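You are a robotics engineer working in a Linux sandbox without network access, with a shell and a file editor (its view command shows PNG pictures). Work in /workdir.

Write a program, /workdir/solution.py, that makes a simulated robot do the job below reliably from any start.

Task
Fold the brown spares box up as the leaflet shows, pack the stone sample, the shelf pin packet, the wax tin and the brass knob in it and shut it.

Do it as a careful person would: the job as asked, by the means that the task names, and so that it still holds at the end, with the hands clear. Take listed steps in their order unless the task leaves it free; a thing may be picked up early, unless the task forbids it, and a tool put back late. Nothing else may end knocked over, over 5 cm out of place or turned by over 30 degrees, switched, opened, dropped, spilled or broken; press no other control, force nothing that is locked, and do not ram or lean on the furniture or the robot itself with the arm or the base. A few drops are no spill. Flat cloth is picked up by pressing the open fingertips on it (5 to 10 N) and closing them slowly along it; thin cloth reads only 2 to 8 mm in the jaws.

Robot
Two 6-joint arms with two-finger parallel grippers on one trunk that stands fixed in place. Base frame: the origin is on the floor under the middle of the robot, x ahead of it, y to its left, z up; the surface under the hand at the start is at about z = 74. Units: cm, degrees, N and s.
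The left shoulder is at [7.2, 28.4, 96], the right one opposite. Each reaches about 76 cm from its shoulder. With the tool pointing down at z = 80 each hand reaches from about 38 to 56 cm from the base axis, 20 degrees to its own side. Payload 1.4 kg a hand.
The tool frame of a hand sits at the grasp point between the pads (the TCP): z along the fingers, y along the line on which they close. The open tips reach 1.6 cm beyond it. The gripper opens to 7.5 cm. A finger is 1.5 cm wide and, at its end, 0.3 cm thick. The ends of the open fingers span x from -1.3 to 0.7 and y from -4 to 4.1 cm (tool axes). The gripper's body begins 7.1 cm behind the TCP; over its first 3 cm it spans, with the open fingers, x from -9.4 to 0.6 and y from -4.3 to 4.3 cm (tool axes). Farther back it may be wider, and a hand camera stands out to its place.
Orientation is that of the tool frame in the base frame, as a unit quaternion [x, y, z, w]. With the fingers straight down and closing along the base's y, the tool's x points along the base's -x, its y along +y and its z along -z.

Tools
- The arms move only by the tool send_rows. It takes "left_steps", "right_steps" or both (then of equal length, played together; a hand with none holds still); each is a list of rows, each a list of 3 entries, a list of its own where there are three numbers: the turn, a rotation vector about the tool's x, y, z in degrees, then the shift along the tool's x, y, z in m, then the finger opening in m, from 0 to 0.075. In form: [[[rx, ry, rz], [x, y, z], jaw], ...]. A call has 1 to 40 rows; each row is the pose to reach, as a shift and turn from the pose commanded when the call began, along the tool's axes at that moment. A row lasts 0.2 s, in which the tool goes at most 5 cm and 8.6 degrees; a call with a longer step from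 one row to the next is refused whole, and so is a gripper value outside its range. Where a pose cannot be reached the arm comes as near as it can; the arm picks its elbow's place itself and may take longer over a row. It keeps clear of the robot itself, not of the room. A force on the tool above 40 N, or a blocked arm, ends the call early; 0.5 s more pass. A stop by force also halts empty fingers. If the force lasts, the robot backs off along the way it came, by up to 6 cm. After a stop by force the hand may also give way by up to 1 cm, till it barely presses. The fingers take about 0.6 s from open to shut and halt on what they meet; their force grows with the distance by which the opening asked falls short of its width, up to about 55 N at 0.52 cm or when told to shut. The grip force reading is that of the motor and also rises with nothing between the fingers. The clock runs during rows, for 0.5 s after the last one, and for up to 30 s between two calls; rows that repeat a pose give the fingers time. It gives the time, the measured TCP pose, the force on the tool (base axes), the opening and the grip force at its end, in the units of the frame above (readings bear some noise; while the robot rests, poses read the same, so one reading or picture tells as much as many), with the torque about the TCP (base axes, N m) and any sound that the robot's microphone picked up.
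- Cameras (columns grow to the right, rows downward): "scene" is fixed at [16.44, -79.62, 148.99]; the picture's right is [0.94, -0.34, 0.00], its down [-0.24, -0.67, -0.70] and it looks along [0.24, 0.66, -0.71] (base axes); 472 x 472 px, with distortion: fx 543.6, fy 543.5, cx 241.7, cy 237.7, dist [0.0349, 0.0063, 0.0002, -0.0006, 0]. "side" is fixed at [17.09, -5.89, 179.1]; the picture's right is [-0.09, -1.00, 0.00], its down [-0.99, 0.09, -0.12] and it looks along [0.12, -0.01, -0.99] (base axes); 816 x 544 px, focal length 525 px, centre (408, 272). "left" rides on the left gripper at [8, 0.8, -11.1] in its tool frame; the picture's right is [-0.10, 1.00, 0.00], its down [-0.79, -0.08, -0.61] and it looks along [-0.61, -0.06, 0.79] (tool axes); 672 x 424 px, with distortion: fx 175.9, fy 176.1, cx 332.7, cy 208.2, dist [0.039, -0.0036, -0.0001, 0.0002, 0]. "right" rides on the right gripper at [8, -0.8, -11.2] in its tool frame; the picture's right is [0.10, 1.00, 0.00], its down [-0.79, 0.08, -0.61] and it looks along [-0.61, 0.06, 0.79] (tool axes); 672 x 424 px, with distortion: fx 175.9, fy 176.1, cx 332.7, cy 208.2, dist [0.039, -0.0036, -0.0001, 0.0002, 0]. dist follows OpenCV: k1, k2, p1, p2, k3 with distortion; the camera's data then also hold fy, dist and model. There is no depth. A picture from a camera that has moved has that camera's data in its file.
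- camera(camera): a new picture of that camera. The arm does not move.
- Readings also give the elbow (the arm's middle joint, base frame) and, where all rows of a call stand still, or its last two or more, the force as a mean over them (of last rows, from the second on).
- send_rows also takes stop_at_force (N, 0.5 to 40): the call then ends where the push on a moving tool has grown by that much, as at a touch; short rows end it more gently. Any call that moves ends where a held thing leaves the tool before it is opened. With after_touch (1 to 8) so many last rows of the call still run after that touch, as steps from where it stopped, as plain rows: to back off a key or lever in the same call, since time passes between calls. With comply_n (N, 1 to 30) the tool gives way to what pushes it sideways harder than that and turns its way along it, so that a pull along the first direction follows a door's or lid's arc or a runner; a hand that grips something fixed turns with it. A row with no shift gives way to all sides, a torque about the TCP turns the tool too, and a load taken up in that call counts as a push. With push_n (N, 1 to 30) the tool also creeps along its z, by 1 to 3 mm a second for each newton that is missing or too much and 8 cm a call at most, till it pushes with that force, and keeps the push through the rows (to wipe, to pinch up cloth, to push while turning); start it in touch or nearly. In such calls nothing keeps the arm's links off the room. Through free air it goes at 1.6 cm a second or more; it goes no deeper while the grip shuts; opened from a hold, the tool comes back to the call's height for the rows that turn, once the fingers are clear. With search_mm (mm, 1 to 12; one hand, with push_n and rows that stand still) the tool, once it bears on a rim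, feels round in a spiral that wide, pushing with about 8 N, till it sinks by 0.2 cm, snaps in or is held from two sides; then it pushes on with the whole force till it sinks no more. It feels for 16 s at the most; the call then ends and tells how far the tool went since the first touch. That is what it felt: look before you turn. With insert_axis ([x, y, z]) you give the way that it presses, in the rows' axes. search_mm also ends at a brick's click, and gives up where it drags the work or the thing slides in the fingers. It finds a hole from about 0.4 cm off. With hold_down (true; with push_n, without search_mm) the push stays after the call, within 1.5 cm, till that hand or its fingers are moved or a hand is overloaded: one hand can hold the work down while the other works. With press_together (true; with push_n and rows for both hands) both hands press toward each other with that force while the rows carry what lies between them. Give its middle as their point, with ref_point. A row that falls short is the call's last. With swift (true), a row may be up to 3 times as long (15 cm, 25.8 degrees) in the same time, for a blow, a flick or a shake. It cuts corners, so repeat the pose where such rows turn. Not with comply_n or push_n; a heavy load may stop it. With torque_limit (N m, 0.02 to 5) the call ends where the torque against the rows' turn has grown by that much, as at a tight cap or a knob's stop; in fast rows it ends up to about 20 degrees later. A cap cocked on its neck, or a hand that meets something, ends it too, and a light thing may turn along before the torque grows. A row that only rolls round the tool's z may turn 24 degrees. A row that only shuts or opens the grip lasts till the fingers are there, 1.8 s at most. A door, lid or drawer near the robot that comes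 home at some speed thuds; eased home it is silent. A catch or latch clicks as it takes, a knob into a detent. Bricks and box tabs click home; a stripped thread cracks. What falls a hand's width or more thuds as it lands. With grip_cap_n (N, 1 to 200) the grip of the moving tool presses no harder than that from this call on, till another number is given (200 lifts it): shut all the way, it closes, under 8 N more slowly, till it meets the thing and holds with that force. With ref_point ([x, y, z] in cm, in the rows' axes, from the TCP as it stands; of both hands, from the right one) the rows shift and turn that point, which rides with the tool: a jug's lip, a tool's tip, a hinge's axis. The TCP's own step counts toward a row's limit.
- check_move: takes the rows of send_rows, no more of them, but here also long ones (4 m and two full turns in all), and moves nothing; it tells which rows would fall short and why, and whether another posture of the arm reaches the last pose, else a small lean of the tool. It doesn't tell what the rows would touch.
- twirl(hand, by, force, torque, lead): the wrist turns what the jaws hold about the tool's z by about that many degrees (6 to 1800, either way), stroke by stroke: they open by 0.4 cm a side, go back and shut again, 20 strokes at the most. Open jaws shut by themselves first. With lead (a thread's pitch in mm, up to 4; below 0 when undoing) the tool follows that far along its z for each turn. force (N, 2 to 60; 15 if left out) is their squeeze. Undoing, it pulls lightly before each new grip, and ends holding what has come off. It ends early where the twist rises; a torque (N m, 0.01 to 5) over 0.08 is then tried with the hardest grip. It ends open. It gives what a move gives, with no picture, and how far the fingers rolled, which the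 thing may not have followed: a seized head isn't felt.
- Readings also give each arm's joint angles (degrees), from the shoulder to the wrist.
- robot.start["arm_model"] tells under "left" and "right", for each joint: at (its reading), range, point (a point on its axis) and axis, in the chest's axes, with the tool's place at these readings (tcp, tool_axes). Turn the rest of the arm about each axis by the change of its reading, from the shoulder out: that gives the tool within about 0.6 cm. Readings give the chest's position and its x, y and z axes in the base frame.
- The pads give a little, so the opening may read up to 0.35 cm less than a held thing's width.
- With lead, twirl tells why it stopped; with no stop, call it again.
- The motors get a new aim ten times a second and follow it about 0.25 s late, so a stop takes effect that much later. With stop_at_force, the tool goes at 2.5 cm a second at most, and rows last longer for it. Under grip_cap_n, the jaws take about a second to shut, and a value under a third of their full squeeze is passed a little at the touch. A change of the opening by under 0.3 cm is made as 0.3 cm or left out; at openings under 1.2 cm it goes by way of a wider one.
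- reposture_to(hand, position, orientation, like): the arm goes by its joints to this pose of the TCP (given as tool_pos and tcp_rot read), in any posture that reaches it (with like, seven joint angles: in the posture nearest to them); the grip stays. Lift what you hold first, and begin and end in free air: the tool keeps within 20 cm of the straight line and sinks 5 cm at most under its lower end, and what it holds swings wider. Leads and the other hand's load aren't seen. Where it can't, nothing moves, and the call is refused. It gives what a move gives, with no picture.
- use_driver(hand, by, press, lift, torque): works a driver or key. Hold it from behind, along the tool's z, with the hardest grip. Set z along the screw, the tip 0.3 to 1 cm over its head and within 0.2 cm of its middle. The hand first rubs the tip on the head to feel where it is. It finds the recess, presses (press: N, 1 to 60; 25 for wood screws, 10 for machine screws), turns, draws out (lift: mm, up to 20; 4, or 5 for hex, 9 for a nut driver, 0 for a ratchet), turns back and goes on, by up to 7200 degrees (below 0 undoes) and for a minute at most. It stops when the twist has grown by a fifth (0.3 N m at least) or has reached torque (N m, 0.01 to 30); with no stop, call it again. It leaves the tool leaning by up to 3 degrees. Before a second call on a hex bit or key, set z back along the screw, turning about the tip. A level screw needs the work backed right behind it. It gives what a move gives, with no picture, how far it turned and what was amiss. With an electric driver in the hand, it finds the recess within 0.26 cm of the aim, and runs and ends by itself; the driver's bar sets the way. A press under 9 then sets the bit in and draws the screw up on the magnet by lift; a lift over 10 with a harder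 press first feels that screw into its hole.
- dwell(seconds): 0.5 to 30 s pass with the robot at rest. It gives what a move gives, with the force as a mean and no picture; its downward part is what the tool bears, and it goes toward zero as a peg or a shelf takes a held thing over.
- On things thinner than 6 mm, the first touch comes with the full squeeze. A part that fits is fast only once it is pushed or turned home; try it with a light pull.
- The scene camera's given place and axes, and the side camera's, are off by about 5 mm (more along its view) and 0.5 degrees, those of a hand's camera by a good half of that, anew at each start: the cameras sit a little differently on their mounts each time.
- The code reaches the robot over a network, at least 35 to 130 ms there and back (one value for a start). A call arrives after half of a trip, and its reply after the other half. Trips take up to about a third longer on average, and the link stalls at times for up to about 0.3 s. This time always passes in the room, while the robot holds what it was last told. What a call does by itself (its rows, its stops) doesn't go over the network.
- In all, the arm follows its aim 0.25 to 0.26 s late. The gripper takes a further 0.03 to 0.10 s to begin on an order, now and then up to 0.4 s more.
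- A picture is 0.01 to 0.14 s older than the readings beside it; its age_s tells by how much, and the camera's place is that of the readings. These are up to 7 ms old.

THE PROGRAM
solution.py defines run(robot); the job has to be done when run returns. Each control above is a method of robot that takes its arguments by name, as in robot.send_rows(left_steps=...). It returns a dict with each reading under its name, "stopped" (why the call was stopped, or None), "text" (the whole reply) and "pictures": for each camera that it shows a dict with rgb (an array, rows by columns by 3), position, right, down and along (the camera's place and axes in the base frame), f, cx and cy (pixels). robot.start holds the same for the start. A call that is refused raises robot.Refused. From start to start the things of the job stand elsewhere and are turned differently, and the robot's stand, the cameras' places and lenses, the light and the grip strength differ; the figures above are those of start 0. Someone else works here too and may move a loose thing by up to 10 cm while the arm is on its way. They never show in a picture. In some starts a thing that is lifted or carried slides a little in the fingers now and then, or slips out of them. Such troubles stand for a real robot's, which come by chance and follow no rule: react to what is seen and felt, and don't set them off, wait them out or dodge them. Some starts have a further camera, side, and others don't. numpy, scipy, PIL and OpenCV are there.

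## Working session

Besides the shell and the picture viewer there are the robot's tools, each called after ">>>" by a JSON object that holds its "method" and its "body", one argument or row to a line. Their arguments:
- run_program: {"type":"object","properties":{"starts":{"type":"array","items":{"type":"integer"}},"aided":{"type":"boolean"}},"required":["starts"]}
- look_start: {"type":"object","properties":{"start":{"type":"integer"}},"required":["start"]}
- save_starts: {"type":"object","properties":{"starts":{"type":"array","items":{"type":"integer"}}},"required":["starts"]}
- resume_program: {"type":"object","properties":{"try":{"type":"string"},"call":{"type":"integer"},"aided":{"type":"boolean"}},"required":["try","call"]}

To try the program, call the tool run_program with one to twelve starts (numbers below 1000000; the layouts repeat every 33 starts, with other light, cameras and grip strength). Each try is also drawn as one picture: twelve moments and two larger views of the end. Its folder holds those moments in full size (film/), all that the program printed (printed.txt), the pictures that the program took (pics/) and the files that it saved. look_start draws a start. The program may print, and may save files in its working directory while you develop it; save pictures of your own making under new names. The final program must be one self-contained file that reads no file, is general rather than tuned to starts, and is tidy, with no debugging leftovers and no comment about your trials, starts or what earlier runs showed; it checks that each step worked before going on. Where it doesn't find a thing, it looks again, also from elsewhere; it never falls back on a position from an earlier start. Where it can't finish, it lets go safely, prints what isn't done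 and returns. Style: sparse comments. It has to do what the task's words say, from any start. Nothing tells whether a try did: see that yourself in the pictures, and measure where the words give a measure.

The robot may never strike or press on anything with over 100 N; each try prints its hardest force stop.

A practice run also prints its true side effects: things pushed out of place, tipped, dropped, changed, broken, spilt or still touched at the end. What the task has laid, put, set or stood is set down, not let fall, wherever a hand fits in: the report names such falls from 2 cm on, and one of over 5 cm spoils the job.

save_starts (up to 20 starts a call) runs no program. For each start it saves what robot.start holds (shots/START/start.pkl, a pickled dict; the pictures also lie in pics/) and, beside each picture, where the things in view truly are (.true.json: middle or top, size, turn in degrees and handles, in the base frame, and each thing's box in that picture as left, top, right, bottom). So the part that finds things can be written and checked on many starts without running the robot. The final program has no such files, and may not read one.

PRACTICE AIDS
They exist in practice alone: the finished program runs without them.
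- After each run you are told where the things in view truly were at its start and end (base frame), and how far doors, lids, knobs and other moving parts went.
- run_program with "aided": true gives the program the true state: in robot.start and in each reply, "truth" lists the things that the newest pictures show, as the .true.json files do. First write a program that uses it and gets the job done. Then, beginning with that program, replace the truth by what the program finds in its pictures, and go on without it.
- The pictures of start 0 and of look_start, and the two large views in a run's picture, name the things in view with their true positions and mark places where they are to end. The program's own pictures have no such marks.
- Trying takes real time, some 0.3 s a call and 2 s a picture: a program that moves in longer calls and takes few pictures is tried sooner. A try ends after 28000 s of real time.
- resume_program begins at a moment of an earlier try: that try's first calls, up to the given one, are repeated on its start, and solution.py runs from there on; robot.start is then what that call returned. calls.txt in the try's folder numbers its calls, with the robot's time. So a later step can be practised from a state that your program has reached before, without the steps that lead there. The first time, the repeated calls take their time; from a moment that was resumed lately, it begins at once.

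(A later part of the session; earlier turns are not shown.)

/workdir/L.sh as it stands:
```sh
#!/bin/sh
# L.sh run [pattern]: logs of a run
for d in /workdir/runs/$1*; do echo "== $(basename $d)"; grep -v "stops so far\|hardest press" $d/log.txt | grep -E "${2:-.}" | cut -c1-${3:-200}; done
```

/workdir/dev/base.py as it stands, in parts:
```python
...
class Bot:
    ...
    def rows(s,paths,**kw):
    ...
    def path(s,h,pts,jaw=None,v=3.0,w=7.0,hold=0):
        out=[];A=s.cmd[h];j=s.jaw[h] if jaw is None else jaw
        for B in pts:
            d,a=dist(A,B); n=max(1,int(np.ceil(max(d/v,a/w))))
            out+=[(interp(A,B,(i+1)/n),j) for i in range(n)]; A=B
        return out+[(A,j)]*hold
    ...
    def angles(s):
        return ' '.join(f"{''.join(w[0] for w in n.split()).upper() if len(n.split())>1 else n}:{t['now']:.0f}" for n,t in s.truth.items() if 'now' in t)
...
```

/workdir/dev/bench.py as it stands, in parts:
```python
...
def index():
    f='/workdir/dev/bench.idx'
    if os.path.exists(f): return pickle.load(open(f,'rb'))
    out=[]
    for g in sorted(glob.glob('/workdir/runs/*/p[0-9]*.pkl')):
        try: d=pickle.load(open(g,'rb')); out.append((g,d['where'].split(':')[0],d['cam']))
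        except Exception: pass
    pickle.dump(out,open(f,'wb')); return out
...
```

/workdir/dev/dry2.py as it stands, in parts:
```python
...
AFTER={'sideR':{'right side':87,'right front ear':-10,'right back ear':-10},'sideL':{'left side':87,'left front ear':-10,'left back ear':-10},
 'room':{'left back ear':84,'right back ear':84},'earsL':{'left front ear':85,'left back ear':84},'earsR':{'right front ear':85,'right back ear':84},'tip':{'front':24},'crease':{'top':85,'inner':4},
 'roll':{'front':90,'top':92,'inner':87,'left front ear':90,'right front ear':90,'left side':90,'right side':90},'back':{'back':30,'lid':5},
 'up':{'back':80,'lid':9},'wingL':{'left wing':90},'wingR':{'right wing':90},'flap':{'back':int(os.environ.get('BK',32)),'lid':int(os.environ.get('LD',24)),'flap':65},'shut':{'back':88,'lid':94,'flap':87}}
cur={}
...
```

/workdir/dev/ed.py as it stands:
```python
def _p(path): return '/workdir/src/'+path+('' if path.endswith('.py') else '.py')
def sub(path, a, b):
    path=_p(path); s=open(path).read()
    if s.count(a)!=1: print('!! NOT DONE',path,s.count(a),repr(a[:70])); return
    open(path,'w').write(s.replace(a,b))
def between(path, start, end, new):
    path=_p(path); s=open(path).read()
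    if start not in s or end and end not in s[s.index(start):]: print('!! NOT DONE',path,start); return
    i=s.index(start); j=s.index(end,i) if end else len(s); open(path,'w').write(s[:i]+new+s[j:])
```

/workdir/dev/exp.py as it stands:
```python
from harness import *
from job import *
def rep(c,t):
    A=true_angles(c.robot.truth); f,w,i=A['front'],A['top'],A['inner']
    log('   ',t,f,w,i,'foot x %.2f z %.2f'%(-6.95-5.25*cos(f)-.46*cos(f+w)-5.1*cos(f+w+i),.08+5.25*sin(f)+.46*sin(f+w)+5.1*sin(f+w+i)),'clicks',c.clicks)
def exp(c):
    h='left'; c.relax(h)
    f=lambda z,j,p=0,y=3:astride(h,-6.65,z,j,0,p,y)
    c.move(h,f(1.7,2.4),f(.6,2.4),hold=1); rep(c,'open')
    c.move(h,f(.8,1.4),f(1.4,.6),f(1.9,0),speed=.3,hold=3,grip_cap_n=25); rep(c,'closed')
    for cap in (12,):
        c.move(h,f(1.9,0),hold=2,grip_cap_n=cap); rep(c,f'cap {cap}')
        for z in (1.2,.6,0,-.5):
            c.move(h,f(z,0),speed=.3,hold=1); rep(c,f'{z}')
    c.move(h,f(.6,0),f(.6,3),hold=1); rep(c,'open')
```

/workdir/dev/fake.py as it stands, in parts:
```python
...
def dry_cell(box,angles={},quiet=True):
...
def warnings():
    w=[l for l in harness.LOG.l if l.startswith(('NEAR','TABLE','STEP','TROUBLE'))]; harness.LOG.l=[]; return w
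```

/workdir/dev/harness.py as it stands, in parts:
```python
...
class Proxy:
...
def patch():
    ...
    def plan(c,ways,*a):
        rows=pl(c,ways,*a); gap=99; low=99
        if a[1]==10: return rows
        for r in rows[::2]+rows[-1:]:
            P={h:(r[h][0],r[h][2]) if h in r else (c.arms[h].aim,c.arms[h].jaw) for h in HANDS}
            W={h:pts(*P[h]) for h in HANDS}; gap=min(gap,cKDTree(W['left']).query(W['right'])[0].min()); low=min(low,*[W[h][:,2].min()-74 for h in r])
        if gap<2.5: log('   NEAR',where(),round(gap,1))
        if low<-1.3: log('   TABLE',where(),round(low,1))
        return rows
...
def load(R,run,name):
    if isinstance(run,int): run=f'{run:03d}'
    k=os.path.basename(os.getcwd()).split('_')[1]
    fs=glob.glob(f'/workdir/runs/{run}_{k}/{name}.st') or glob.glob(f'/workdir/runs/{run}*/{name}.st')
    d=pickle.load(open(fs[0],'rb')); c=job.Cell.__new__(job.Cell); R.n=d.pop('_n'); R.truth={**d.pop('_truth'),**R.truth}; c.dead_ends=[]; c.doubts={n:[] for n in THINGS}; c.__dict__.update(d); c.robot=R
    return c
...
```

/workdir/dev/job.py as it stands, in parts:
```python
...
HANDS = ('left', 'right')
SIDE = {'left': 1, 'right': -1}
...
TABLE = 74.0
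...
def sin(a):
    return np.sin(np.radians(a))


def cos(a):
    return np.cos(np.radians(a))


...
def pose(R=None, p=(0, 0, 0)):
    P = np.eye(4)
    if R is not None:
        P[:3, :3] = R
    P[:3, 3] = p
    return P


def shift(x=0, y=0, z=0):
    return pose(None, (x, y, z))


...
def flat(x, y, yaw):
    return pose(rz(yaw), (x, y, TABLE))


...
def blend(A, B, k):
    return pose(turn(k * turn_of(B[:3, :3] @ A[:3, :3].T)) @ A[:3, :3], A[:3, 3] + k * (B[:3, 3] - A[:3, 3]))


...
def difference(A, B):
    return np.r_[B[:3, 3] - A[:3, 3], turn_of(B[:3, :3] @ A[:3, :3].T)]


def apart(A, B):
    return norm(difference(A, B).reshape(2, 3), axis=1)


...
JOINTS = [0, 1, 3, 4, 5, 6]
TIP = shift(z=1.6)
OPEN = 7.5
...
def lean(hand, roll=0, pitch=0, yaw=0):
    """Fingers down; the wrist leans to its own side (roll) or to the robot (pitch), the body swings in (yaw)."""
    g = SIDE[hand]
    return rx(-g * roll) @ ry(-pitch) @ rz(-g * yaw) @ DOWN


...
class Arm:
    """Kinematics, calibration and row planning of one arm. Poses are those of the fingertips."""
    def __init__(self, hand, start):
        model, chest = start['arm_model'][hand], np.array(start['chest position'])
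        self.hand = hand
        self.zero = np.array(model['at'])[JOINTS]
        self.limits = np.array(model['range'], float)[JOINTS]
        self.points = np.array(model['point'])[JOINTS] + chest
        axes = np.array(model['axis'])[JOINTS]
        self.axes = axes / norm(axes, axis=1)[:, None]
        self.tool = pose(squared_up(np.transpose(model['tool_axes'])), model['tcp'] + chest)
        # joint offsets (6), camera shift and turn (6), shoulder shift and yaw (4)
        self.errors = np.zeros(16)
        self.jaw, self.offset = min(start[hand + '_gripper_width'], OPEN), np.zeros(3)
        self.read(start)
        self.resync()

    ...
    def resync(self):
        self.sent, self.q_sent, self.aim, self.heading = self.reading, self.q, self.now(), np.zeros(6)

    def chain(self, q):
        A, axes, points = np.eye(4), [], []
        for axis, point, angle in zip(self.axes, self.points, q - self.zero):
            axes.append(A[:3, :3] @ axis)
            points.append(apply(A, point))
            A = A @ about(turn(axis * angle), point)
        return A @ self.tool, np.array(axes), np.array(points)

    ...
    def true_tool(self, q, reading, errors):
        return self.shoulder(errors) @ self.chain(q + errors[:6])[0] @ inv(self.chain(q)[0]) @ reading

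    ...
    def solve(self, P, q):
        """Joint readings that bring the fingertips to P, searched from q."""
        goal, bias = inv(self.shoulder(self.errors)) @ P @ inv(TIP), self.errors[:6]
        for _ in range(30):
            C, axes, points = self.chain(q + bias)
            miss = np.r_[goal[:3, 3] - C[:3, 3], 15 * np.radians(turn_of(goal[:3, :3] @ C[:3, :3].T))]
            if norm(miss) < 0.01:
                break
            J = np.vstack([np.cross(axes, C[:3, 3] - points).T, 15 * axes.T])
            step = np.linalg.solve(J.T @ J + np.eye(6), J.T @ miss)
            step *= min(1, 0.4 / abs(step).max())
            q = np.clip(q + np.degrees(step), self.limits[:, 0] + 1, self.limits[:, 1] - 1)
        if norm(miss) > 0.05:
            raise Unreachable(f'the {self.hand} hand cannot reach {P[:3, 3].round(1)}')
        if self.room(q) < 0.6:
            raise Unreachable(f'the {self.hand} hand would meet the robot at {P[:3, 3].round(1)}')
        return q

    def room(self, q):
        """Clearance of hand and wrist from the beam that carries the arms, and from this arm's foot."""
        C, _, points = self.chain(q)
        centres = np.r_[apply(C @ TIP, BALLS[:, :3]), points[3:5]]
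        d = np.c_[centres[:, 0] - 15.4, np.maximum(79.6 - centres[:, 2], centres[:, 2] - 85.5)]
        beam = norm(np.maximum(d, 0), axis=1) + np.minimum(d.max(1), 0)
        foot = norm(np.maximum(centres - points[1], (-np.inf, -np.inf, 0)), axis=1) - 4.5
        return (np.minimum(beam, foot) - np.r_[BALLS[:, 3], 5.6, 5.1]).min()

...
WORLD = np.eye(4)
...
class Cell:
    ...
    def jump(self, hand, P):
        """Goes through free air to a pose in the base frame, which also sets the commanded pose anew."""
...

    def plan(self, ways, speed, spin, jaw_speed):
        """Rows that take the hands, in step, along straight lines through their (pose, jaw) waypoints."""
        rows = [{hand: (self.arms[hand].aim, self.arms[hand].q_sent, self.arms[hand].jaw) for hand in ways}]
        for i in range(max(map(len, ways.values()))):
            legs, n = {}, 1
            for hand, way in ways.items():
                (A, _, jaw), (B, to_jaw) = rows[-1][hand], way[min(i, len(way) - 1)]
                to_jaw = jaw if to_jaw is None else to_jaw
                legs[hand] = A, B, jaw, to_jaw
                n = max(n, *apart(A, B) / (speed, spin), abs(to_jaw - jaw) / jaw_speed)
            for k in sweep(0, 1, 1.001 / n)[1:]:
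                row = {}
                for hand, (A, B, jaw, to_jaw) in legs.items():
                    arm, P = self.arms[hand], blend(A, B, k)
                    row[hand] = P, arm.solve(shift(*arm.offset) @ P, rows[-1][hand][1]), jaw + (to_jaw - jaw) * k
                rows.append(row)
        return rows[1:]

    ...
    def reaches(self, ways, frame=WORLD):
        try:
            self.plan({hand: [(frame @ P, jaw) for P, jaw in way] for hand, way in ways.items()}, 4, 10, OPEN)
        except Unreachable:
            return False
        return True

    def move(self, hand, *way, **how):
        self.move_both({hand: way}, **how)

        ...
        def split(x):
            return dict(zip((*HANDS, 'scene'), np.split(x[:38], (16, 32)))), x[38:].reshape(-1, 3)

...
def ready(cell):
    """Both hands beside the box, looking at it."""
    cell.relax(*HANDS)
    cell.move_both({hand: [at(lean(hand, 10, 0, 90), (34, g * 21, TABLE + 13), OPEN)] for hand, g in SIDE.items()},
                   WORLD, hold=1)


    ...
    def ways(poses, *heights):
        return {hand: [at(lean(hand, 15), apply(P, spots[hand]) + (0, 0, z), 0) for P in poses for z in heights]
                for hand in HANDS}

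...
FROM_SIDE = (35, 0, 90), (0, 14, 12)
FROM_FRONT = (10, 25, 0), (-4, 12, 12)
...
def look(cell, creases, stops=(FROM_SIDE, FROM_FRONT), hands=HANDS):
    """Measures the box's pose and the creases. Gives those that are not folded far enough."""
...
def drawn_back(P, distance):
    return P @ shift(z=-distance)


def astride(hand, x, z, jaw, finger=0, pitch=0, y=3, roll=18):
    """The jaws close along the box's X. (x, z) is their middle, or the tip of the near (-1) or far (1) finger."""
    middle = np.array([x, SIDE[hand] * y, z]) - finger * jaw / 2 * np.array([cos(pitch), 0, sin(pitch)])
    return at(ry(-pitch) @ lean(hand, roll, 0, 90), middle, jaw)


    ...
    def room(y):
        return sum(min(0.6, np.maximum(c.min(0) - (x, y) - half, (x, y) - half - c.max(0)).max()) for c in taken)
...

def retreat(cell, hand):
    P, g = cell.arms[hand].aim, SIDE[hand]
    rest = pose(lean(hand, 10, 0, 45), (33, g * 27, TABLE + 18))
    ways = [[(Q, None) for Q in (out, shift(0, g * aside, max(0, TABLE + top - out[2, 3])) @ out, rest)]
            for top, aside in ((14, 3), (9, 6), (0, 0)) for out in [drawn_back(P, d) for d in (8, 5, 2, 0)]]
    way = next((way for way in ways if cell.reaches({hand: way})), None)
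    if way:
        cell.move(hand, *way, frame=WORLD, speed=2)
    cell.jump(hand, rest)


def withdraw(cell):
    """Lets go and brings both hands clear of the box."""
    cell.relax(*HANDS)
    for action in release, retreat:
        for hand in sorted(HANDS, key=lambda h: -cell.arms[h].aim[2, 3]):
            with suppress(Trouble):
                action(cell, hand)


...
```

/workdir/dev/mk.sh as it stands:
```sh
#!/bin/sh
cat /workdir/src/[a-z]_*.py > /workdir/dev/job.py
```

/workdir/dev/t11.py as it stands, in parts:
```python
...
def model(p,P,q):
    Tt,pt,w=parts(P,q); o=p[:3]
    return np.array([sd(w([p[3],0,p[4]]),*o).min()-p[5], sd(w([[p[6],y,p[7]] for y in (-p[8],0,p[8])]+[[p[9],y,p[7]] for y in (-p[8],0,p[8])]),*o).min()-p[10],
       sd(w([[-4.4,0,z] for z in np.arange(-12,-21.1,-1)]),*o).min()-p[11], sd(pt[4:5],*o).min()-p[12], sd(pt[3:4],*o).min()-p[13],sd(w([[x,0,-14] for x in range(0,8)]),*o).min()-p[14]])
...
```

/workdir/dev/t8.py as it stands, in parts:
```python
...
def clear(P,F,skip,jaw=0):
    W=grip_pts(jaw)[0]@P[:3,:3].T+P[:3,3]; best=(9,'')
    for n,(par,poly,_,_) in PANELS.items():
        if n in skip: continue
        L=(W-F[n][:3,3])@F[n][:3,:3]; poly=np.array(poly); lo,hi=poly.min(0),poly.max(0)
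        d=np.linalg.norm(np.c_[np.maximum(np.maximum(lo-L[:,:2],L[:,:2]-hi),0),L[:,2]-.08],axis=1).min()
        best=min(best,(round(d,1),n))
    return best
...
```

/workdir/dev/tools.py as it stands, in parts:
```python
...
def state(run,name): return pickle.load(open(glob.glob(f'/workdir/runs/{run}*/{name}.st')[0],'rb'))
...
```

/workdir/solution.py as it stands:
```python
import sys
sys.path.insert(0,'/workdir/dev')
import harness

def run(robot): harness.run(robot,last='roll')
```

>>> {"method": "run_program", "body": {
  "starts": [89,87],
  "aided": true
}}

```text
start 89: the program ran to its end; ended at 515 s after 269 calls; force stops 0; side effects: none; picture: runs/084_start89/film.png
truly, at the start (base frame, cm): brown spares box middle [39.1, 3.3, 74.1], turned -87.0 degrees; stone sample middle [30.2, 27.3, 74.9], turned 141.0 degrees; brown spares box inside top [39.2, 3.3, 74.2], turned -87.0 degrees; shelf pin packet middle [42.7, 30.9, 74.9], turned -20.0 degrees; wax tin middle [51.6, -18.9, 74.9], turned -76.0 degrees; brass knob middle [42.5, -22.5, 75.0], turned 91.0 degrees; brown spares box left front ear middle [28.9, 15.5, 74.1], turned to -0.0 degrees (shut 90.0, open 0.0); brown spares box left side middle [38.5, 16.0, 74.1], turned to 0.0 degrees (shut 90.0, open 0.0); brown spares box front wall middle [29.5, 2.9, 74.1], turned to -0.0 degrees (shut 90.0, open 0.0); brown spares box wall top middle [26.7, 2.7, 74.1], turned to -0.0 degrees (shut 90.0, open 0.0); brown spares box inner wall middle [23.9, 2.6, 74.1], turned to -0.0 degrees (shut 90.0, open 0.0); brown spares box left back ear middle [48.0, 16.4, 74.1], turned to 0.0 degrees (shut 90.0, open 0.0); brown spares box back wall middle [48.7, 3.7, 74.1], turned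 to -0.0 degrees (shut 90.0, open 0.0); brown spares box right front ear middle [30.0, -9.8, 74.1], turned to -0.0 degrees (shut 90.0, open 0.0); brown spares box right side middle [39.7, -9.4, 74.1], turned to 0.0 degrees (shut 90.0, open 0.0); brown spares box left lid wing middle [57.7, 15.9, 74.1], turned to 0.0 degrees (shut 90.0, open 0.0)
truly, at the end (base frame, cm): brown spares box middle [39.3, 1.1, 74.1], turned -89.0 degrees; stone sample middle [30.6, 30.3, 74.9], turned 90.0 degrees; brown spares box inside top [39.4, 1.1, 74.2], turned -89.0 degrees; shelf pin packet middle [42.7, 30.9, 74.9], turned -20.0 degrees; wax tin middle [48.9, -27.4, 74.9], turned -62.0 degrees; brass knob middle [39.0, -29.6, 75.0], turned 85.0 degrees; brown spares box right side middle [39.4, -9.1, 76.7], turned to 89.0 degrees (shut 90.0, open 0.0); brown spares box left side middle [39.1, 11.2, 76.7], turned to 89.2 degrees (shut 90.0, open 0.0); brown spares box left front ear middle [32.4, 8.2, 76.7], turned to 89.6 degrees (shut 90.0, open 0.0); brown spares box right front ear middle [32.6, -6.2, 76.7], turned to 89.6 degrees (shut 90.0, open 0.0); brown spares box wall top middle [32.5, 1.0, 79.3], turned to 88.1 degrees (shut 90.0, open 0.0); brown spares box inner wall middle [32.8, 1.0, 76.8], turned to 91.1 degrees (shut 90.0, open 0.0); brown spares box front wall middle [32.3, 1.0, 76.7], turned to 89.5 degrees (shut 90.0, open 0.0); brown spares box left back ear middle [46.1, 8.5, 76.7], turned to 85.0 degrees (shut 90.0, open 0.0); brown spares box right back ear middle [46.4, -6.2, 76.7], turned to 84.0 degrees (shut 90.0, open 0.0); brown spares box back wall middle [48.8, 1.2, 74.1], turned to -0.0 degrees (shut 90.0, open 0.0)
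truly, parts that move: brown spares box left front ear turns from 90 (shut) to 0 (open) degrees: -0 at the start, -27.7 to 145.5 on the way, 89.6 at the end; brown spares box left side turns from 90 (shut) to 0 (open) degrees: 0 at the start, 0 to 149.7 on the way, 89.2 at the end; brown spares box front wall turns from 90 (shut) to 0 (open) degrees: -0 at the start, -0.2 to 90.5 on the way, 89.5 at the end; brown spares box wall top turns from 90 (shut) to 0 (open) degrees: -0 at the start, -0 to 137.7 on the way, 88.1 at the end; brown spares box inner wall turns from 90 (shut) to 0 (open) degrees: -0 at the start, -0 to 102.8 on the way, 91.1 at the end; brown spares box left back ear turns from 90 (shut) to 0 (open) degrees: 0 at the start, -27.7 to 146.9 on the way, 85 at the end; brown spares box back wall turns from 90 (shut) to 0 (open) degrees: -0 at the start, -2.1 to 1.8 on the way, -0 at the end; brown spares box right front ear turns from 90 (shut) to 0 (open) degrees: -0 at the start, -19.7 to 146.3 on the way, 89.6 at the end

start 87: the program ran to its end; ended at 483 s after 244 calls; force stops 0; side effects: none; picture: runs/084_start87/film.png
truly, at the start (base frame, cm): brown spares box middle [43.7, -1.7, 74.1], turned -96.0 degrees; stone sample middle [38.4, 34.4, 74.9], turned -115.0 degrees; brown spares box inside top [43.8, -1.7, 74.2], turned -96.0 degrees; shelf pin packet middle [50.7, 29.9, 74.9], turned -19.0 degrees; wax tin middle [43.8, -29.2, 74.9], turned -7.0 degrees; brass knob middle [61.2, -30.2, 75.0], turned 99.0 degrees; brown spares box left front ear middle [35.5, 11.9, 74.1], turned to -0.0 degrees (shut 90.0, open 0.0); brown spares box wall top middle [31.4, -0.4, 74.1], turned to -0.0 degrees (shut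 90.0, open 0.0); brown spares box inner wall middle [28.6, -0.1, 74.1], turned to -0.0 degrees (shut 90.0, open 0.0); brown spares box front wall middle [34.2, -0.7, 74.1], turned to -0.0 degrees (shut 90.0, open 0.0); brown spares box left side middle [45.1, 10.9, 74.1], turned to 0.0 degrees (shut 90.0, open 0.0); brown spares box left back ear middle [54.5, 9.9, 74.1], turned to 0.0 degrees (shut 90.0, open 0.0); brown spares box right front ear middle [32.8, -13.3, 74.1], turned to -0.0 degrees (shut 90.0, open 0.0); brown spares box back wall middle [53.2, -2.7, 74.1], turned to -0.0 degrees (shut 90.0, open 0.0); brown spares box right side middle [42.4, -14.4, 74.1], turned to 0.0 degrees (shut 90.0, open 0.0); brown spares box left lid wing middle [64.0, 7.9, 74.1], turned to 0.0 degrees (shut 90.0, open 0.0)
truly, at the end (base frame, cm): brown spares box middle [39.6, 1.1, 74.1], turned -91.0 degrees; stone sample middle [38.4, 34.4, 74.9], turned -115.0 degrees; brown spares box inside top [39.7, 1.1, 74.2], turned -91.0 degrees; shelf pin packet middle [50.7, 29.9, 74.9], turned -19.0 degrees; wax tin middle [43.8, -29.2, 74.9], turned -7.0 degrees; brass knob middle [51.2, -37.5, 75.0], turned 7.0 degrees; brown spares box left front ear middle [33.0, 8.4, 76.7], turned to 89.6 degrees (shut 90.0, open 0.0); brown spares box left side middle [39.7, 11.2, 76.7], turned to 89.6 degrees (shut 90.0, open 0.0); brown spares box right side middle [39.5, -9.0, 76.7], turned to 89.0 degrees (shut 90.0, open 0.0); brown spares box right front ear middle [32.8, -6.0, 76.7], turned to 89.6 degrees (shut 90.0, open 0.0); brown spares box wall top middle [32.9, 1.2, 79.3], turned to 88.3 degrees (shut 90.0, open 0.0); brown spares box inner wall middle [33.2, 1.2,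 76.8], turned to 90.9 degrees (shut 90.0, open 0.0); brown spares box front wall middle [32.6, 1.2, 76.7], turned to 89.5 degrees (shut 90.0, open 0.0); brown spares box left back ear middle [46.7, 8.4, 76.7], turned to 84.5 degrees (shut 90.0, open 0.0); brown spares box right back ear middle [46.5, -6.3, 76.7], turned to 84.6 degrees (shut 90.0, open 0.0); brown spares box back wall middle [49.2, 1.0, 74.1], turned to -0.0 degrees (shut 90.0, open 0.0)
truly, parts that move: brown spares box left front ear turns from 90 (shut) to 0 (open) degrees: -0 at the start, -22.1 to 145.3 on the way, 89.6 at the end; brown spares box wall top turns from 90 (shut) to 0 (open) degrees: -0 at the start, -0 to 138.5 on the way, 88.3 at the end; brown spares box inner wall turns from 90 (shut) to 0 (open) degrees: -0 at the start, -0 to 105.7 on the way, 90.9 at the end; brown spares box front wall turns from 90 (shut) to 0 (open) degrees: -0 at the start, -0.2 to 90.3 on the way, 89.5 at the end; brown spares box left side turns from 90 (shut) to 0 (open) degrees: 0 at the start, 0 to 147 on the way, 89.6 at the end; brown spares box left back ear turns from 90 (shut) to 0 (open) degrees: 0 at the start, -22 to 146.3 on the way, 84.5 at the end; brown spares box right front ear turns from 90 (shut) to 0 (open) degrees: -0 at the start, -24.6 to 146 on the way, 89.6 at the end; brown spares box back wall turns from 90 (shut) to 0 (open) degrees: -0 at the start, -2.1 to 1.5 on the way, -0 at the end
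```

```bash
cd /workdir; cp dev/job_079.py solution.py; ./L.sh 084_start89 "crease_top|STATE (tip|crease)|hold_down|start_inner" 190; cat dev/dry2.py; sed -n 1,60p dev/fake.py
```

```text
== 084_start89
STATE tip call 195 t 386 | 39.9,0.5,1 LFE:84 LS:86 front:23 LBE:85 RFE:84 RS:85 RBE:84
198 hold_down:1595 R 2.8,-10.0,2.5 e0.0,0.2,0.4 w0.12 F[ 3  1 10] | 39.9,0.5,1 
199 crease_top:1609 L -8.0,9.9,13.0 e0.0,-0.1,0.0 w7.28 F[-3  1  0] | 39.9,0.5,1 
200 crease_top:1612 L -15.1,0.5,2.1 e-0.5,0.5,-0.2 w7.28 F[0 1 1] | 39.9,0.5,1 front:19
201 crease_top:1613 L -3.1,-0.2,8.1 e-0.6,-0.2,0.1 w7.28 F[-4  1  0] | 40.0,0.6,0 LFE:89 front:86 top:6 inner:5 RFE:89
202 crease_top:1615 L -6.9,0.1,7.8 e-0.3,0.1,-0.2 w0.12 F[ 3 -1  0] | 40.1,0.6,0 LS:84 top:3 inner:2
203 crease_top:1616 L -6.8,0.1,7.3 e-0.4,0.1,0.4 w0.12 F[-2  0  5] | 40.1,0.6,0 front:74 top:36 inner:15
   NEAR crease_top:1619 2.4
204 crease_top:1619 L -10.0,-0.1,1.8 e-0.2,-0.1,0.9 w0.12 F[0 0 8] | 39.8,0.6,1 LFE:85 front:-0 top:136 inner:10 RFE:85
205 crease_top:1621 L -10.0,-0.2,1.8 e-0.2,-0.2,0.9 w0.12 F[0 0 5] | 39.8,0.7,1 
STATE crease call 221 t 438 | 41.7,3.8,-6 LFE:82 LS:84 front:16 top:81 LBE:85 RFE:85 RS:86 RBE:84
237 hold_down:1595 R 2.8,-10.0,2.4 e-0.0,0.2,0.4 w0.12 F[2 1 9] | 39.6,0.7,1 
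# dry run of the fold steps: python3 dry2.py first last cx [cy yaw]
from fake import *
AFTER={'sideR':{'right side':87,'right front ear':-10,'right back ear':-10},'sideL':{'left side':87,'left front ear':-10,'left back ear':-10},
 'room':{'left back ear':84,'right back ear':84},'earsL':{'left front ear':85,'left back ear':84},'earsR':{'right front ear':85,'right back ear':84},'tip':{'front':24},'crease':{'top':85,'inner':4},
 'roll':{'front':90,'top':92,'inner':87,'left front ear':90,'right front ear':90,'left side':90,'right side':90},'back':{'back':30,'lid':5},
 'up':{'back':80,'lid':9},'wingL':{'left wing':90},'wingR':{'right wing':90},'flap':{'back':int(os.environ.get('BK',32)),'lid':int(os.environ.get('LD',24)),'flap':65},'shut':{'back':88,'lid':94,'flap':87}}
cur={}
def locate(c,v,s,*g):
    [c.angles.setdefault(k,0) for k in s]
    if s.get('lid')==(30,80): return {n:np.array([10.,10]) for n in NAMES}
    c.clicks=2*(cur.get('front')==90); c.angles.update({k:v for k,v in cur.items() if k in s or 'ear' not in k or 'front' in s or 'left side' not in c.angles}); return {n:np.array([10.,10]) for n in NAMES}
job.locate=locate
mb=job.Cell.move_both
def move_both(c,w,*a,**k):
    mb(c,w,*a,**k)
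    for h in w:
        if c.arms[h].width<.1: c.arms[h].width=getattr(c,'held',0) or .15
job.Cell.move_both=move_both
fs=job.free_slot
def free_slot(c,*a):
    c.last=fs(c,*a); print('slot',a,np.round(c.last,1)); return c.last
job.free_slot=free_slot
def go(first,last,cx,cy=0,yaw=0,verbose=False):
    c=dry_cell(flat(cx,cy,yaw)); c.things={n:flat(*p) for n,p in zip(THINGS,((30,27,40),(44,-31,-20),(50,30,0),(33,-40,0)))}; job.spot_near=lambda c,v,n,w,r:c.things[n] if r!=10 else c.box@pose(rz(-c.last[2]),(*c.last[:2],0)); c.limit=cx+29.85; c.place=flat(float(os.environ.get('PX',cx)),0,0); c.limit=c.place[0,3]+29.85; job.ready(c); names=LABELS
    for s in [(n,t.action,*t.arguments) for n,t in zip(names,job.STEPS)][:names.index(last)+1]:
        if names.index(s[0])<names.index(first): c.angles.update(AFTER.get(s[0],{}) if s[0]!='room' else {}); continue
        c.held=THINGS[s[2]].pinch[1]+.3 if s[1] is job.pack else 0; cur.clear(); cur.update(AFTER.get(s[0],{})); t=c.robot.t
        try: s[1](c,*s[2:]); print(s[0],round(c.robot.t-t),*sorted(set(warnings())))
        except Trouble as e:
            print(s[0],'!!',e,[f'{f.name}:{f.lineno}' for f in traceback.extract_tb(e.__traceback__) if f.filename.endswith('job.py') and f.name not in('move','move_both','plan','solve')]); warnings(); c.angles.update(cur)
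            c2=dry_cell(c.box,c.angles); c2.limit=c.limit; c2.place=c.place; c2.things=c.things; c=c2; job.ready(c)
    return c
if __name__=='__main__': go(sys.argv[1],sys.argv[2],*map(float,sys.argv[3:]))
# ideal robot for dry runs: checks reach, steps and the hands' gap
import harness,sys
from harness import *
from truths import start
class Fake:
    Refused=RuntimeError
    def __init__(s): s.start=start(23); s.n=0; s.t=0; s.truth={}
def dry_cell(box,angles={},quiet=True):
    c=job.Cell(Fake()); c.box=box; c.angles=dict(angles); c.limit=62
    def sync():
        for a in c.arms.values(): a.q=a.q_sent; a.reading=a.chain(a.q)[0]; a.width=a.jaw
    def send_rows(**k):
        for h in HANDS:
            rows=k.get(h+'_steps')
            if not rows: continue
            P=[np.eye(4)]+[pose(turn(r[0]),np.array(r[1])*100) for r in rows]
            m=np.max([apart(a,b) for a,b in zip(P,P[1:])],0)
            if m[0]>5 or m[1]>8.6: log('   STEP',where(),m)
            n=len(rows)
        c.robot.t+=.2*n+.6; c.robot.n+=1
        return dict(stopped=None,text='')
    c.robot.send_rows=send_rows; c.robot.reposture_to=lambda **k:dict(text='')
    def dwell(seconds): c.robot.t+=seconds; return dict(text='')
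    c.robot.dwell=dwell
    c.call=lambda n,**k:(getattr(c.robot,n)(**k),sync())[0]; c.shoot=lambda cam:job.Shot(cam,None,None,None,None); c.calibrate=lambda s:None
    for h in HANDS: c.jump(h,pose(DOWN,(30,SIDE[h]*20,97)))
    sync(); return c
class Out:
    def __init__(s): s.l=[]; s.b=''
    def write(s,t):
        s.b+=t
        if t.endswith('\n'): s.l.append(s.b.strip()); s.b=''
    def flush(s): pass
harness.LOG=Out(); harness.patch()
def warnings():
    w=[l for l in harness.LOG.l if l.startswith(('NEAR','TABLE','STEP','TROUBLE'))]; harness.LOG.l=[]; return w
```

```bash
cd /workdir; sed -n '/^205 crease_top/,/STATE crease/p' runs/084_start89/log.txt | cut -c1-220; cd dev; cat > t45.py <<'E'
from tools import *
S=state('084_start89','tip'); a=S['arms']['left']; print(a.errors.round(1)); print(a.limits.T)
def near(x,z,jaw=7.4,pitch=0): return astride('left',x,z,jaw,-1,pitch,0,33)
def bent(front,tilt,wall=5.25): return near(-6.95-wall*cos(front)+2.6*sin(tilt),0.1+wall*sin(front)+2.6*cos(tilt),0,-tilt)
for bx in (39.5,40.2):
  q=a.q; box=flat(bx,0.3,0)
  for k in [(100,15),(80,34),(55,40),(30,47),(8,53),(-8,55),(20,50),(40,50),(56,50),(34,33)]:
    try: q=a.solve(box@bent(*k)[0],q); print(bx,k,q.round(0),round(a.room(q),1))
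    except Trouble as e: print(k,e)
E
python3 t45.py
```

```text
205 crease_top:1621 L -10.0,-0.2,1.8 e-0.2,-0.2,0.9 w0.12 F[0 0 5] | 39.8,0.7,1 
TROUBLE the left hand cannot reach [31.6  0.  80.1]
206 release:2106 R 2.7,-9.9,2.1 e-0.1,-0.0,-0.4 w2.60 F[-2 -3  2] | 39.7,0.7,2 top:138 RS:86
207 release:2106 L -10.2,-0.2,1.9 e-0.2,-0.1,0.1 w2.56 F[ 0 -1  4] | 39.9,0.7,2 top:127 inner:4
208 retreat:2116 R -6.7,-27.0,17.4 e-0.3,-0.0,-0.6 w2.60 F[3 1 0] | 39.9,0.7,2 
210 retreat:2116 L -6.7,27.2,17.2 e-0.0,0.2,-0.8 w2.58 F[3 0 0] | 41.7,3.8,-6 LFE:82 front:16 top:81 inner:2
214 SEEN fold_till:1678 41.3,3.2,-6.7 err -0.4,-0.7,-0.7 sup 146/158 front:15[16](21/21) top:85[81](0/0)
221 SEEN fold_till:1679 41.4,3.3,-6.9 err -0.3,-0.5,-0.9 sup 632/713 front:16[16](36/40) top:83[81](35/35)
221 SEEN crease 41.4,3.3,-6.9 err -0.3,-0.5,-0.9
STATE crease call 221 t 438 | 41.7,3.8,-6 LFE:82 LS:84 front:16 top:81 LBE:85 RFE:85 RS:86 RBE:84
[ 0.6 -1.   0.5 -3.3 -1.1  1.6  0.1 -0.2 -0.1 -0.2 -0.  -0.1 -1.   0.3 -0.4 -0.1]
[[-148.  -88.    2.  -88.    2. -118.]
 [ 173.  118.  175.   88.  178.  118.]]
39.5 (100, 15) [ 34.  36.  94.  44.  56. -49.] 13.9
39.5 (80, 34) [ 31.  52.  74.  68.  46. -53.] 15.3
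39.5 (55, 40) [ 32.  55.  74.  70.  43. -53.] 14.1
39.5 (30, 47) [ 31.  61.  70.  75.  39. -56.] 13.2
39.5 (8, 53) [ 31.  70.  62.  81.  37. -59.] 13.0
39.5 (-8, 55) [ 31.  74.  58.  84.  36. -60.] 13.4
39.5 (20, 50) [ 31.  65.  67.  78.  38. -57.] 13.0
39.5 (40, 50) [ 31.  65.  62.  83.  38. -58.] 13.9
(56, 50) the left hand cannot reach [31.6  0.3 80.1]
39.5 (34, 33) [ 34.  46.  89.  54.  46. -49.] 11.5
40.2 (100, 15) [ 34.  38.  92.  45.  56. -50.] 14.6
40.2 (80, 34) [ 31.  53.  71.  69.  46. -54.] 16.0
40.2 (55, 40) [ 31.  56.  71.  72.  43. -54.] 14.8
40.2 (30, 47) [ 31.  63.  67.  77.  39. -56.] 13.9
40.2 (8, 53) [ 30.  71.  59.  84.  37. -59.] 13.7
40.2 (-8, 55) [ 30.  76.  54.  86.  36. -61.] 14.0
40.2 (20, 50) [ 31.  67.  63.  80.  38. -58.] 13.7
40.2 (40, 50) [ 30.  67.  58.  85.  38. -58.] 14.6
(56, 50) the left hand cannot reach [32.3  0.3 80.1]
40.2 (34, 33) [ 33.  47.  87.  56.  46. -50.] 12.2
```

```bash
cd /workdir/dev; cat > mc.py <<'E'
# Monte Carlo dry runs: mc.py first last n [scale]
from dry2 import *
import collections,multiprocessing as mp,warnings as W; W.simplefilter('ignore')
def empirical():
    f='/workdir/dev/errs.pkl'
    if not os.path.exists(f):
        U={g.split('/')[-2].split('_')[1]:g for g in sorted(glob.glob('/workdir/runs/0[6-9]*/close.st'))}
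        pickle.dump(np.array([pickle.load(open(g,'rb'))['arms'][h].errors for g in U.values() for h in HANDS]),open(f,'wb'))
    return pickle.load(open(f,'rb'))
E=empirical()
def cell_for(rng,errs,place,angles):
    c=dry_cell(place,angles)
    for h in HANDS: c.arms[h].errors=errs[h]; c.arms[h].resync()
    c.place=place; c.limit=place[0,3]+29.85; job.ready(c); return c
def one(a):
    seed,first,last,scale=a; rng=np.random.default_rng(seed); out=[]
    errs={h:rng.normal(0,1,16)*np.sqrt((E**2).mean(0))*scale for h in HANDS}; place=flat(39.2,0,0); angles={}
    for n,t in list(zip(LABELS,job.STEPS))[4:LABELS.index(last)+1]:
        if n in('stone','pin','wax','brass'): continue
        if LABELS.index(n)>=LABELS.index(first):
            if n in('sideR','sideL','earsL','earsR','tip','crease','roll','back','shut') or LABELS.index(n)==LABELS.index(first):
                c=cell_for(rng,errs,place,angles); c.box=flat(*(np.array([39.2,0,0])+rng.uniform((-.6,-2.5,-3.5),(1.5,2.5,3.5))))
                if n=='shut': c.box=flat(*(np.array([37.9,0,0])+rng.uniform((-1.4,-1.8,-3.6),(1.4,1.8,3.6))))
            cur.clear(); cur.update(AFTER.get(n,{})); b=c.box.copy(); warnings(); D.clear()
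            try: t.action(c,*t.arguments)
            except Trouble as e: D.append(trace(e))
            for d in set(D): out.append((n,d,seed))
            if D and n in('back','up','wingL','wingR'): break
        if n!='room': angles.update(AFTER.get(n,{}))
    return out
D=[]
def trace(e): return ('reach ' if 'cannot' in str(e) else 'robot ' if 'meet' in str(e) else str(e)[:30])+' '.join([f'{f.name}:{f.lineno}' for f in traceback.extract_tb(e.__traceback__) if f.filename.endswith('job.py') and f.name not in('move','move_both','plan','solve','fold_till')][-3:])
def fold_till(c,creases,action,*args,stops=(FROM_SIDE,FROM_FRONT),done=None):
    action(c,0,*args); job.look(c,creases,stops)
job.fold_till=fold_till; job.print=lambda e:D.append(trace(e))
if __name__=='__main__':
    n=int(sys.argv[3]); scale=float(sys.argv[4]) if len(sys.argv)>4 else 1.2
    print('rms',np.sqrt((E**2).mean(0)).round(1),len(E))
    with mp.Pool(2) as p: R=sum(p.map(one,[(s,sys.argv[1],sys.argv[2],scale) for s in range(n)]),[])
    G=collections.defaultdict(list)
    for n_,d,s in R: G[n_,d].append(s)
    for k,v in sorted(G.items(),key=lambda kv:LABELS.index(kv[0][0])): print(*k,len(v),v[:5])
E
time python3 mc.py sideR shut 4
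```

```text
rms [0.5 0.4 0.4 2.6 1.4 2.5 0.1 0.2 0.4 0.2 0.1 0.1 0.5 0.2 0.5 0.1] 70
crease reach start_inner:1707 crease_top:1619 1 [2]
back robot start_back:1768 tip_back:1761 1 [2]
real	0m11.802s
user	0m20.104s
sys	0m0.816s
```

```bash
cd /workdir/dev; time python3 mc.py sideR shut 150 1.3
```

```text
rms [0.5 0.4 0.4 2.6 1.4 2.5 0.1 0.2 0.4 0.2 0.1 0.1 0.5 0.2 0.5 0.1] 70
earsL robot fold_ears:1570 fold_ear:1557 shut_on_card:1431 1 [22]
earsL reach put_ears_in:1693 fold_ears:1570 fold_ear:1554 1 [111]
earsR robot fold_ears:1570 fold_ear:1557 shut_on_card:1431 1 [53]
earsR reach put_ears_in:1693 fold_ears:1570 fold_ear:1554 1 [133]
crease reach start_inner:1707 crease_top:1619 14 [2, 23, 27, 29, 43]
crease robot start_inner:1707 crease_top:1612 4 [22, 25, 133, 138]
crease reach start_inner:1707 crease_top:1621 9 [31, 49, 50, 65, 67]
crease robot start_inner:1707 crease_top:1613 1 [92]
back robot start_back:1768 tip_back:1761 11 [2, 14, 18, 25, 49]
back robot start_back:1768 tip_back:1763 1 [22]
shut the flap does not go inshut:2071 shut_lid:2061 bring_lid_down:2048 4 [32, 53, 90, 148]
shut robot bring_lid_down:2039 tuck_flap:1997 4 [32, 53, 90, 148]
real	6m57.693s
user	13m24.883s
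sys	0m2.858s
```

```bash
cd /workdir/dev; cmp job_079.py ../solution.py && echo same; for l in 1554 1557 1612 1613 1619 1621 1761 1763 1997; do echo "$l: $(sed -n ${l}p job.py)"; done; grep -n "\.plan(\|\.solve(" ../src/*.py
```

```text
same
1554:     cell.move(hand, *above)
1557:     shut_on_card(cell, hand, (around, 7), (grip(start), 3), force=20)
1612:         cell.move(hand, *next((way for way in ways if cell.reaches({hand: way}, cell.box)), ways[0]))
1613:         cell.move(hand, *[near(-6.95 - 10.6 * cos(a), 10.7 * sin(a) - np.interp(a, (20, 62), (1.4, 2.7)))
1619:     cell.move(hand, bent(55, 40, 4.9), bent(30, 47, 4.9), bent(8, 53, 5), bent(-8, 55, 5), speed=1, hold=1)
1621:     cell.move(hand, bent(20, 50), bent(40, 50), bent(56, 50), bent(34, 33), speed=1)
1761:     cell.move(hand, *[tipped(a) for a in sweep(30, 2, 6)], hold=1)
1763:     cell.move(hand, (raised(cell.aim(hand), 9), 3))
1997:     cell.move(hand, tuck(x - 1.5, 11, 20, 13), tuck(x - 1.5, z - 1.6, 20, 8), tuck(x - 1.3, z - 1.6, 25))
../src/b_arm.py:102:            step = np.linalg.solve(J.T @ J + np.eye(6), J.T @ miss)
../src/d_cell.py:45:        q = arm.solve(P, arm.q)
../src/d_cell.py:65:                    row[hand] = P, arm.solve(shift(*arm.offset) @ P, rows[-1][hand][1]), jaw + (to_jaw - jaw) * k
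../src/d_cell.py:72:        rows = self.plan({hand: [(frame @ P, jaw) for P, jaw in way] for hand, way in ways.items()},
../src/d_cell.py:90:            rows = self.plan({hand: [row[hand][::2] for row in rest] for hand in ways}, speed, spin, OPEN)
../src/d_cell.py:94:            self.plan({hand: [(frame @ P, jaw) for P, jaw in way] for hand, way in ways.items()}, 4, 10, OPEN)
../src/d_cell.py:207:                    rows = cell.plan({hand: [(Q, jaw) for Q in way]}, 3, 10, OPEN)
../src/e_things.py:111:                    and cell.plan({hand: way}, 4, 10, OPEN)[-1][hand][1][2] > least_elbow):
```

```bash
cd /workdir/dev; cat > e1.py <<'E'
from ed import *
sub('b_arm',"        self.limits = np.array(model['range'], float)[JOINTS]\n","        self.limits = (np.array(model['range'], float)[JOINTS] + (1, -1)).T\n")
sub('b_arm',"np.degrees(step), self.limits[:, 0] + 1, self.limits[:, 1] - 1)","np.degrees(step), *self.limits)")
sub('b_arm','''    def room(self, q):
''','''    def solve_near(self, P, q):
        """As solve, but at a joint's stop or close to the robot the hand may lean a little."""
        def tip(q):
            return self.true_tool(q, self.chain(q)[0], self.errors) @ TIP

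        def misses(q):
            return np.r_[difference(P, tip(q)) * np.repeat((1, 0.05), 3), min(self.room(q) - 0.6, 0)]

        try:
            return self.solve(P, q)
        except Unreachable:
            q = least_squares(misses, np.clip(q, *self.limits), bounds=self.limits, ftol=1e-3, max_nfev=30).x
            if (apart(P, tip(q)) > (0.4, 8)).any() or self.room(q) < 0.3:
                raise
            return q

    def room(self, q):
''')
sub('d_cell',"def plan(self, ways, speed, spin, jaw_speed):","def plan(self, ways, speed=4, spin=10, jaw_speed=OPEN, solve=Arm.solve):")
sub('d_cell',"row[hand] = P, arm.solve(shift(*arm.offset) @ P, rows[-1][hand][1]), jaw + (to_jaw - jaw) * k","row[hand] = P, solve(arm, shift(*arm.offset) @ P, rows[-1][hand][1]), jaw + (to_jaw - jaw) * k")
sub('d_cell',"""                         speed, spin, jaw_speed)
""","""                         speed, spin, jaw_speed, Arm.solve_near)
""")
sub('d_cell',"for hand in ways}, speed, spin, OPEN)","for hand in ways}, speed, spin, OPEN, Arm.solve_near)")
sub('d_cell',"for hand, way in ways.items()}, 4, 10, OPEN)","for hand, way in ways.items()})")
sub('d_cell',"for Q in way]}, 3, 10, OPEN)","for Q in way]}, 3)")
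sub('e_things',"cell.plan({hand: way}, 4, 10, OPEN)","cell.plan({hand: way})")
between('z_run',"def retreat(cell, hand):","def withdraw",'''def retreat(cell, hand):
    """Draws the fingers out as far as they will go, then takes the hand up and aside."""
    P, g = cell.arms[hand].aim, SIDE[hand]
    rest = pose(lean(hand, 10, 0, 45), (33, g * 27, TABLE + 18))
    for back, eased, (top, aside) in product((8, 5, 2, 0), (0, 0.15, 0.3), ((14, 3), (9, 6), (0, 0))):
        out = pose(blend(P, rest, eased)[:3, :3], drawn_back(P, back)[:3, 3])
        way = [(Q, None) for Q in (out, shift(0, g * aside, max(0, TABLE + top - out[2, 3])) @ out, rest)]
        if cell.reaches({hand: way}):
            cell.move(hand, *way, frame=WORLD, speed=2)
            break
    cell.jump(hand, rest)


''')
E
PYTHONPATH=. python3 e1.py; ./mk.sh; sed -i 's/if a\[1\]==10: return rows/if len(a)<4: return rows/' harness.py; grep -n "limits" ../src/*.py; awk 'length>120{print FILENAME": "FNR}' ../src/*.py; time python3 mc.py sideR shut 150 1.3
```

```text
../src/b_arm.py:51:        self.limits = (np.array(model['range'], float)[JOINTS] + (1, -1)).T
../src/b_arm.py:104:            q = np.clip(q + np.degrees(step), *self.limits)
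../src/b_arm.py:122:            q = least_squares(misses, np.clip(q, *self.limits), bounds=self.limits, ftol=1e-3, max_nfev=30).x
../src/d_cell.py: 90
rms [0.5 0.4 0.4 2.6 1.4 2.5 0.1 0.2 0.4 0.2 0.1 0.1 0.5 0.2 0.5 0.1] 70
crease robot start_inner:1723 crease_top:1628 solve_near:335 4 [22, 25, 133, 138]
real	7m12.221s
user	13m58.491s
sys	0m3.291s
```

```bash
cd /workdir/dev; cat > t46.py <<'E'
from mc import *
for seed in (22,25,133,138,1,2,3):
    rng=np.random.default_rng(seed); errs={h:rng.normal(0,1,16)*np.sqrt((E**2).mean(0))*1.3 for h in HANDS}
    c=cell_for(rng,errs,flat(39.2,0,0),{}); a=c.arms['left']; a.room0=a.room; room=a.room; a.room=lambda q:9
    out=[]
    for bx in (38.6,39.2):
      for pitch in (0,-6,-12):
        q=a.q; r=[]
        for z in (9,5,2.3):
            q=a.solve(flat(bx,0,0)@astride('left',-18.3,z,7.4,-1,pitch,0,33)[0],q); r.append(room(q))
        out.append(f'{bx},{pitch}:'+'/'.join(f'{x:.1f}' for x in r))
    print(seed,errs['left'][[3,4,5,12]].round(1),*out)
E
python3 t46.py
```

```text
22 [-2.1  2.6 -5.3  1.3] 38.6,0:-0.9/-2.3/-2.3 38.6,-6:-0.3/-1.6/-1.6 38.6,-12:0.2/-0.9/-0.9 39.2,0:-0.5/-1.7/-1.7 39.2,-6:0.1/-1.0/-1.0 39.2,-12:0.7/-0.3/-0.3
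25 [-7.5  0.   3.1  0.6] 38.6,0:0.3/-1.2/-1.2 38.6,-6:0.8/-0.5/-0.6 38.6,-12:1.3/0.1/0.1 39.2,0:0.7/-0.6/-0.7 39.2,-6:1.2/0.0/0.0 39.2,-12:1.8/0.7/0.6
133 [-4.1  2.6  2.6  0.7] 38.6,0:-0.4/-1.7/-1.9 38.6,-6:0.1/-1.0/-1.0 38.6,-12:0.6/-0.3/-0.3 39.2,0:-0.0/-1.1/-1.3 39.2,-6:0.6/-0.4/-0.4 39.2,-12:1.1/0.3/0.2
138 [-3.6 -2.4  3.   0.8] 38.6,0:0.8/-1.0/-1.3 38.6,-6:1.2/-0.4/-0.4 38.6,-12:1.6/0.2/0.2 39.2,0:1.2/-0.4/-0.7 39.2,-6:1.6/0.2/0.2 39.2,-12:2.1/0.8/0.8
1 [-4.3  1.6  1.5 -0.4] 38.6,0:2.2/0.4/0.4 38.6,-6:2.7/1.1/1.1 38.6,-12:3.3/1.8/1.8 39.2,0:2.6/1.0/1.0 39.2,-6:3.2/1.7/1.7 39.2,-12:3.8/2.4/2.4
2 [-8.1  3.2  3.8 -0.2] 38.6,0:0.4/-1.0/-1.1 38.6,-6:1.0/-0.3/-0.3 38.6,-12:1.6/0.3/0.3 39.2,0:0.8/-0.4/-0.5 39.2,-6:1.5/0.2/0.2 39.2,-12:2.1/0.9/0.9
3 [-1.9 -0.8 -0.7 -0.2] 38.6,0:2.6/1.4/1.3 38.6,-6:3.2/2.0/2.0 38.6,-12:3.7/2.7/2.6 39.2,0:3.1/1.9/1.9 39.2,-6:3.7/2.6/2.6 39.2,-12:4.2/3.3/3.2
```

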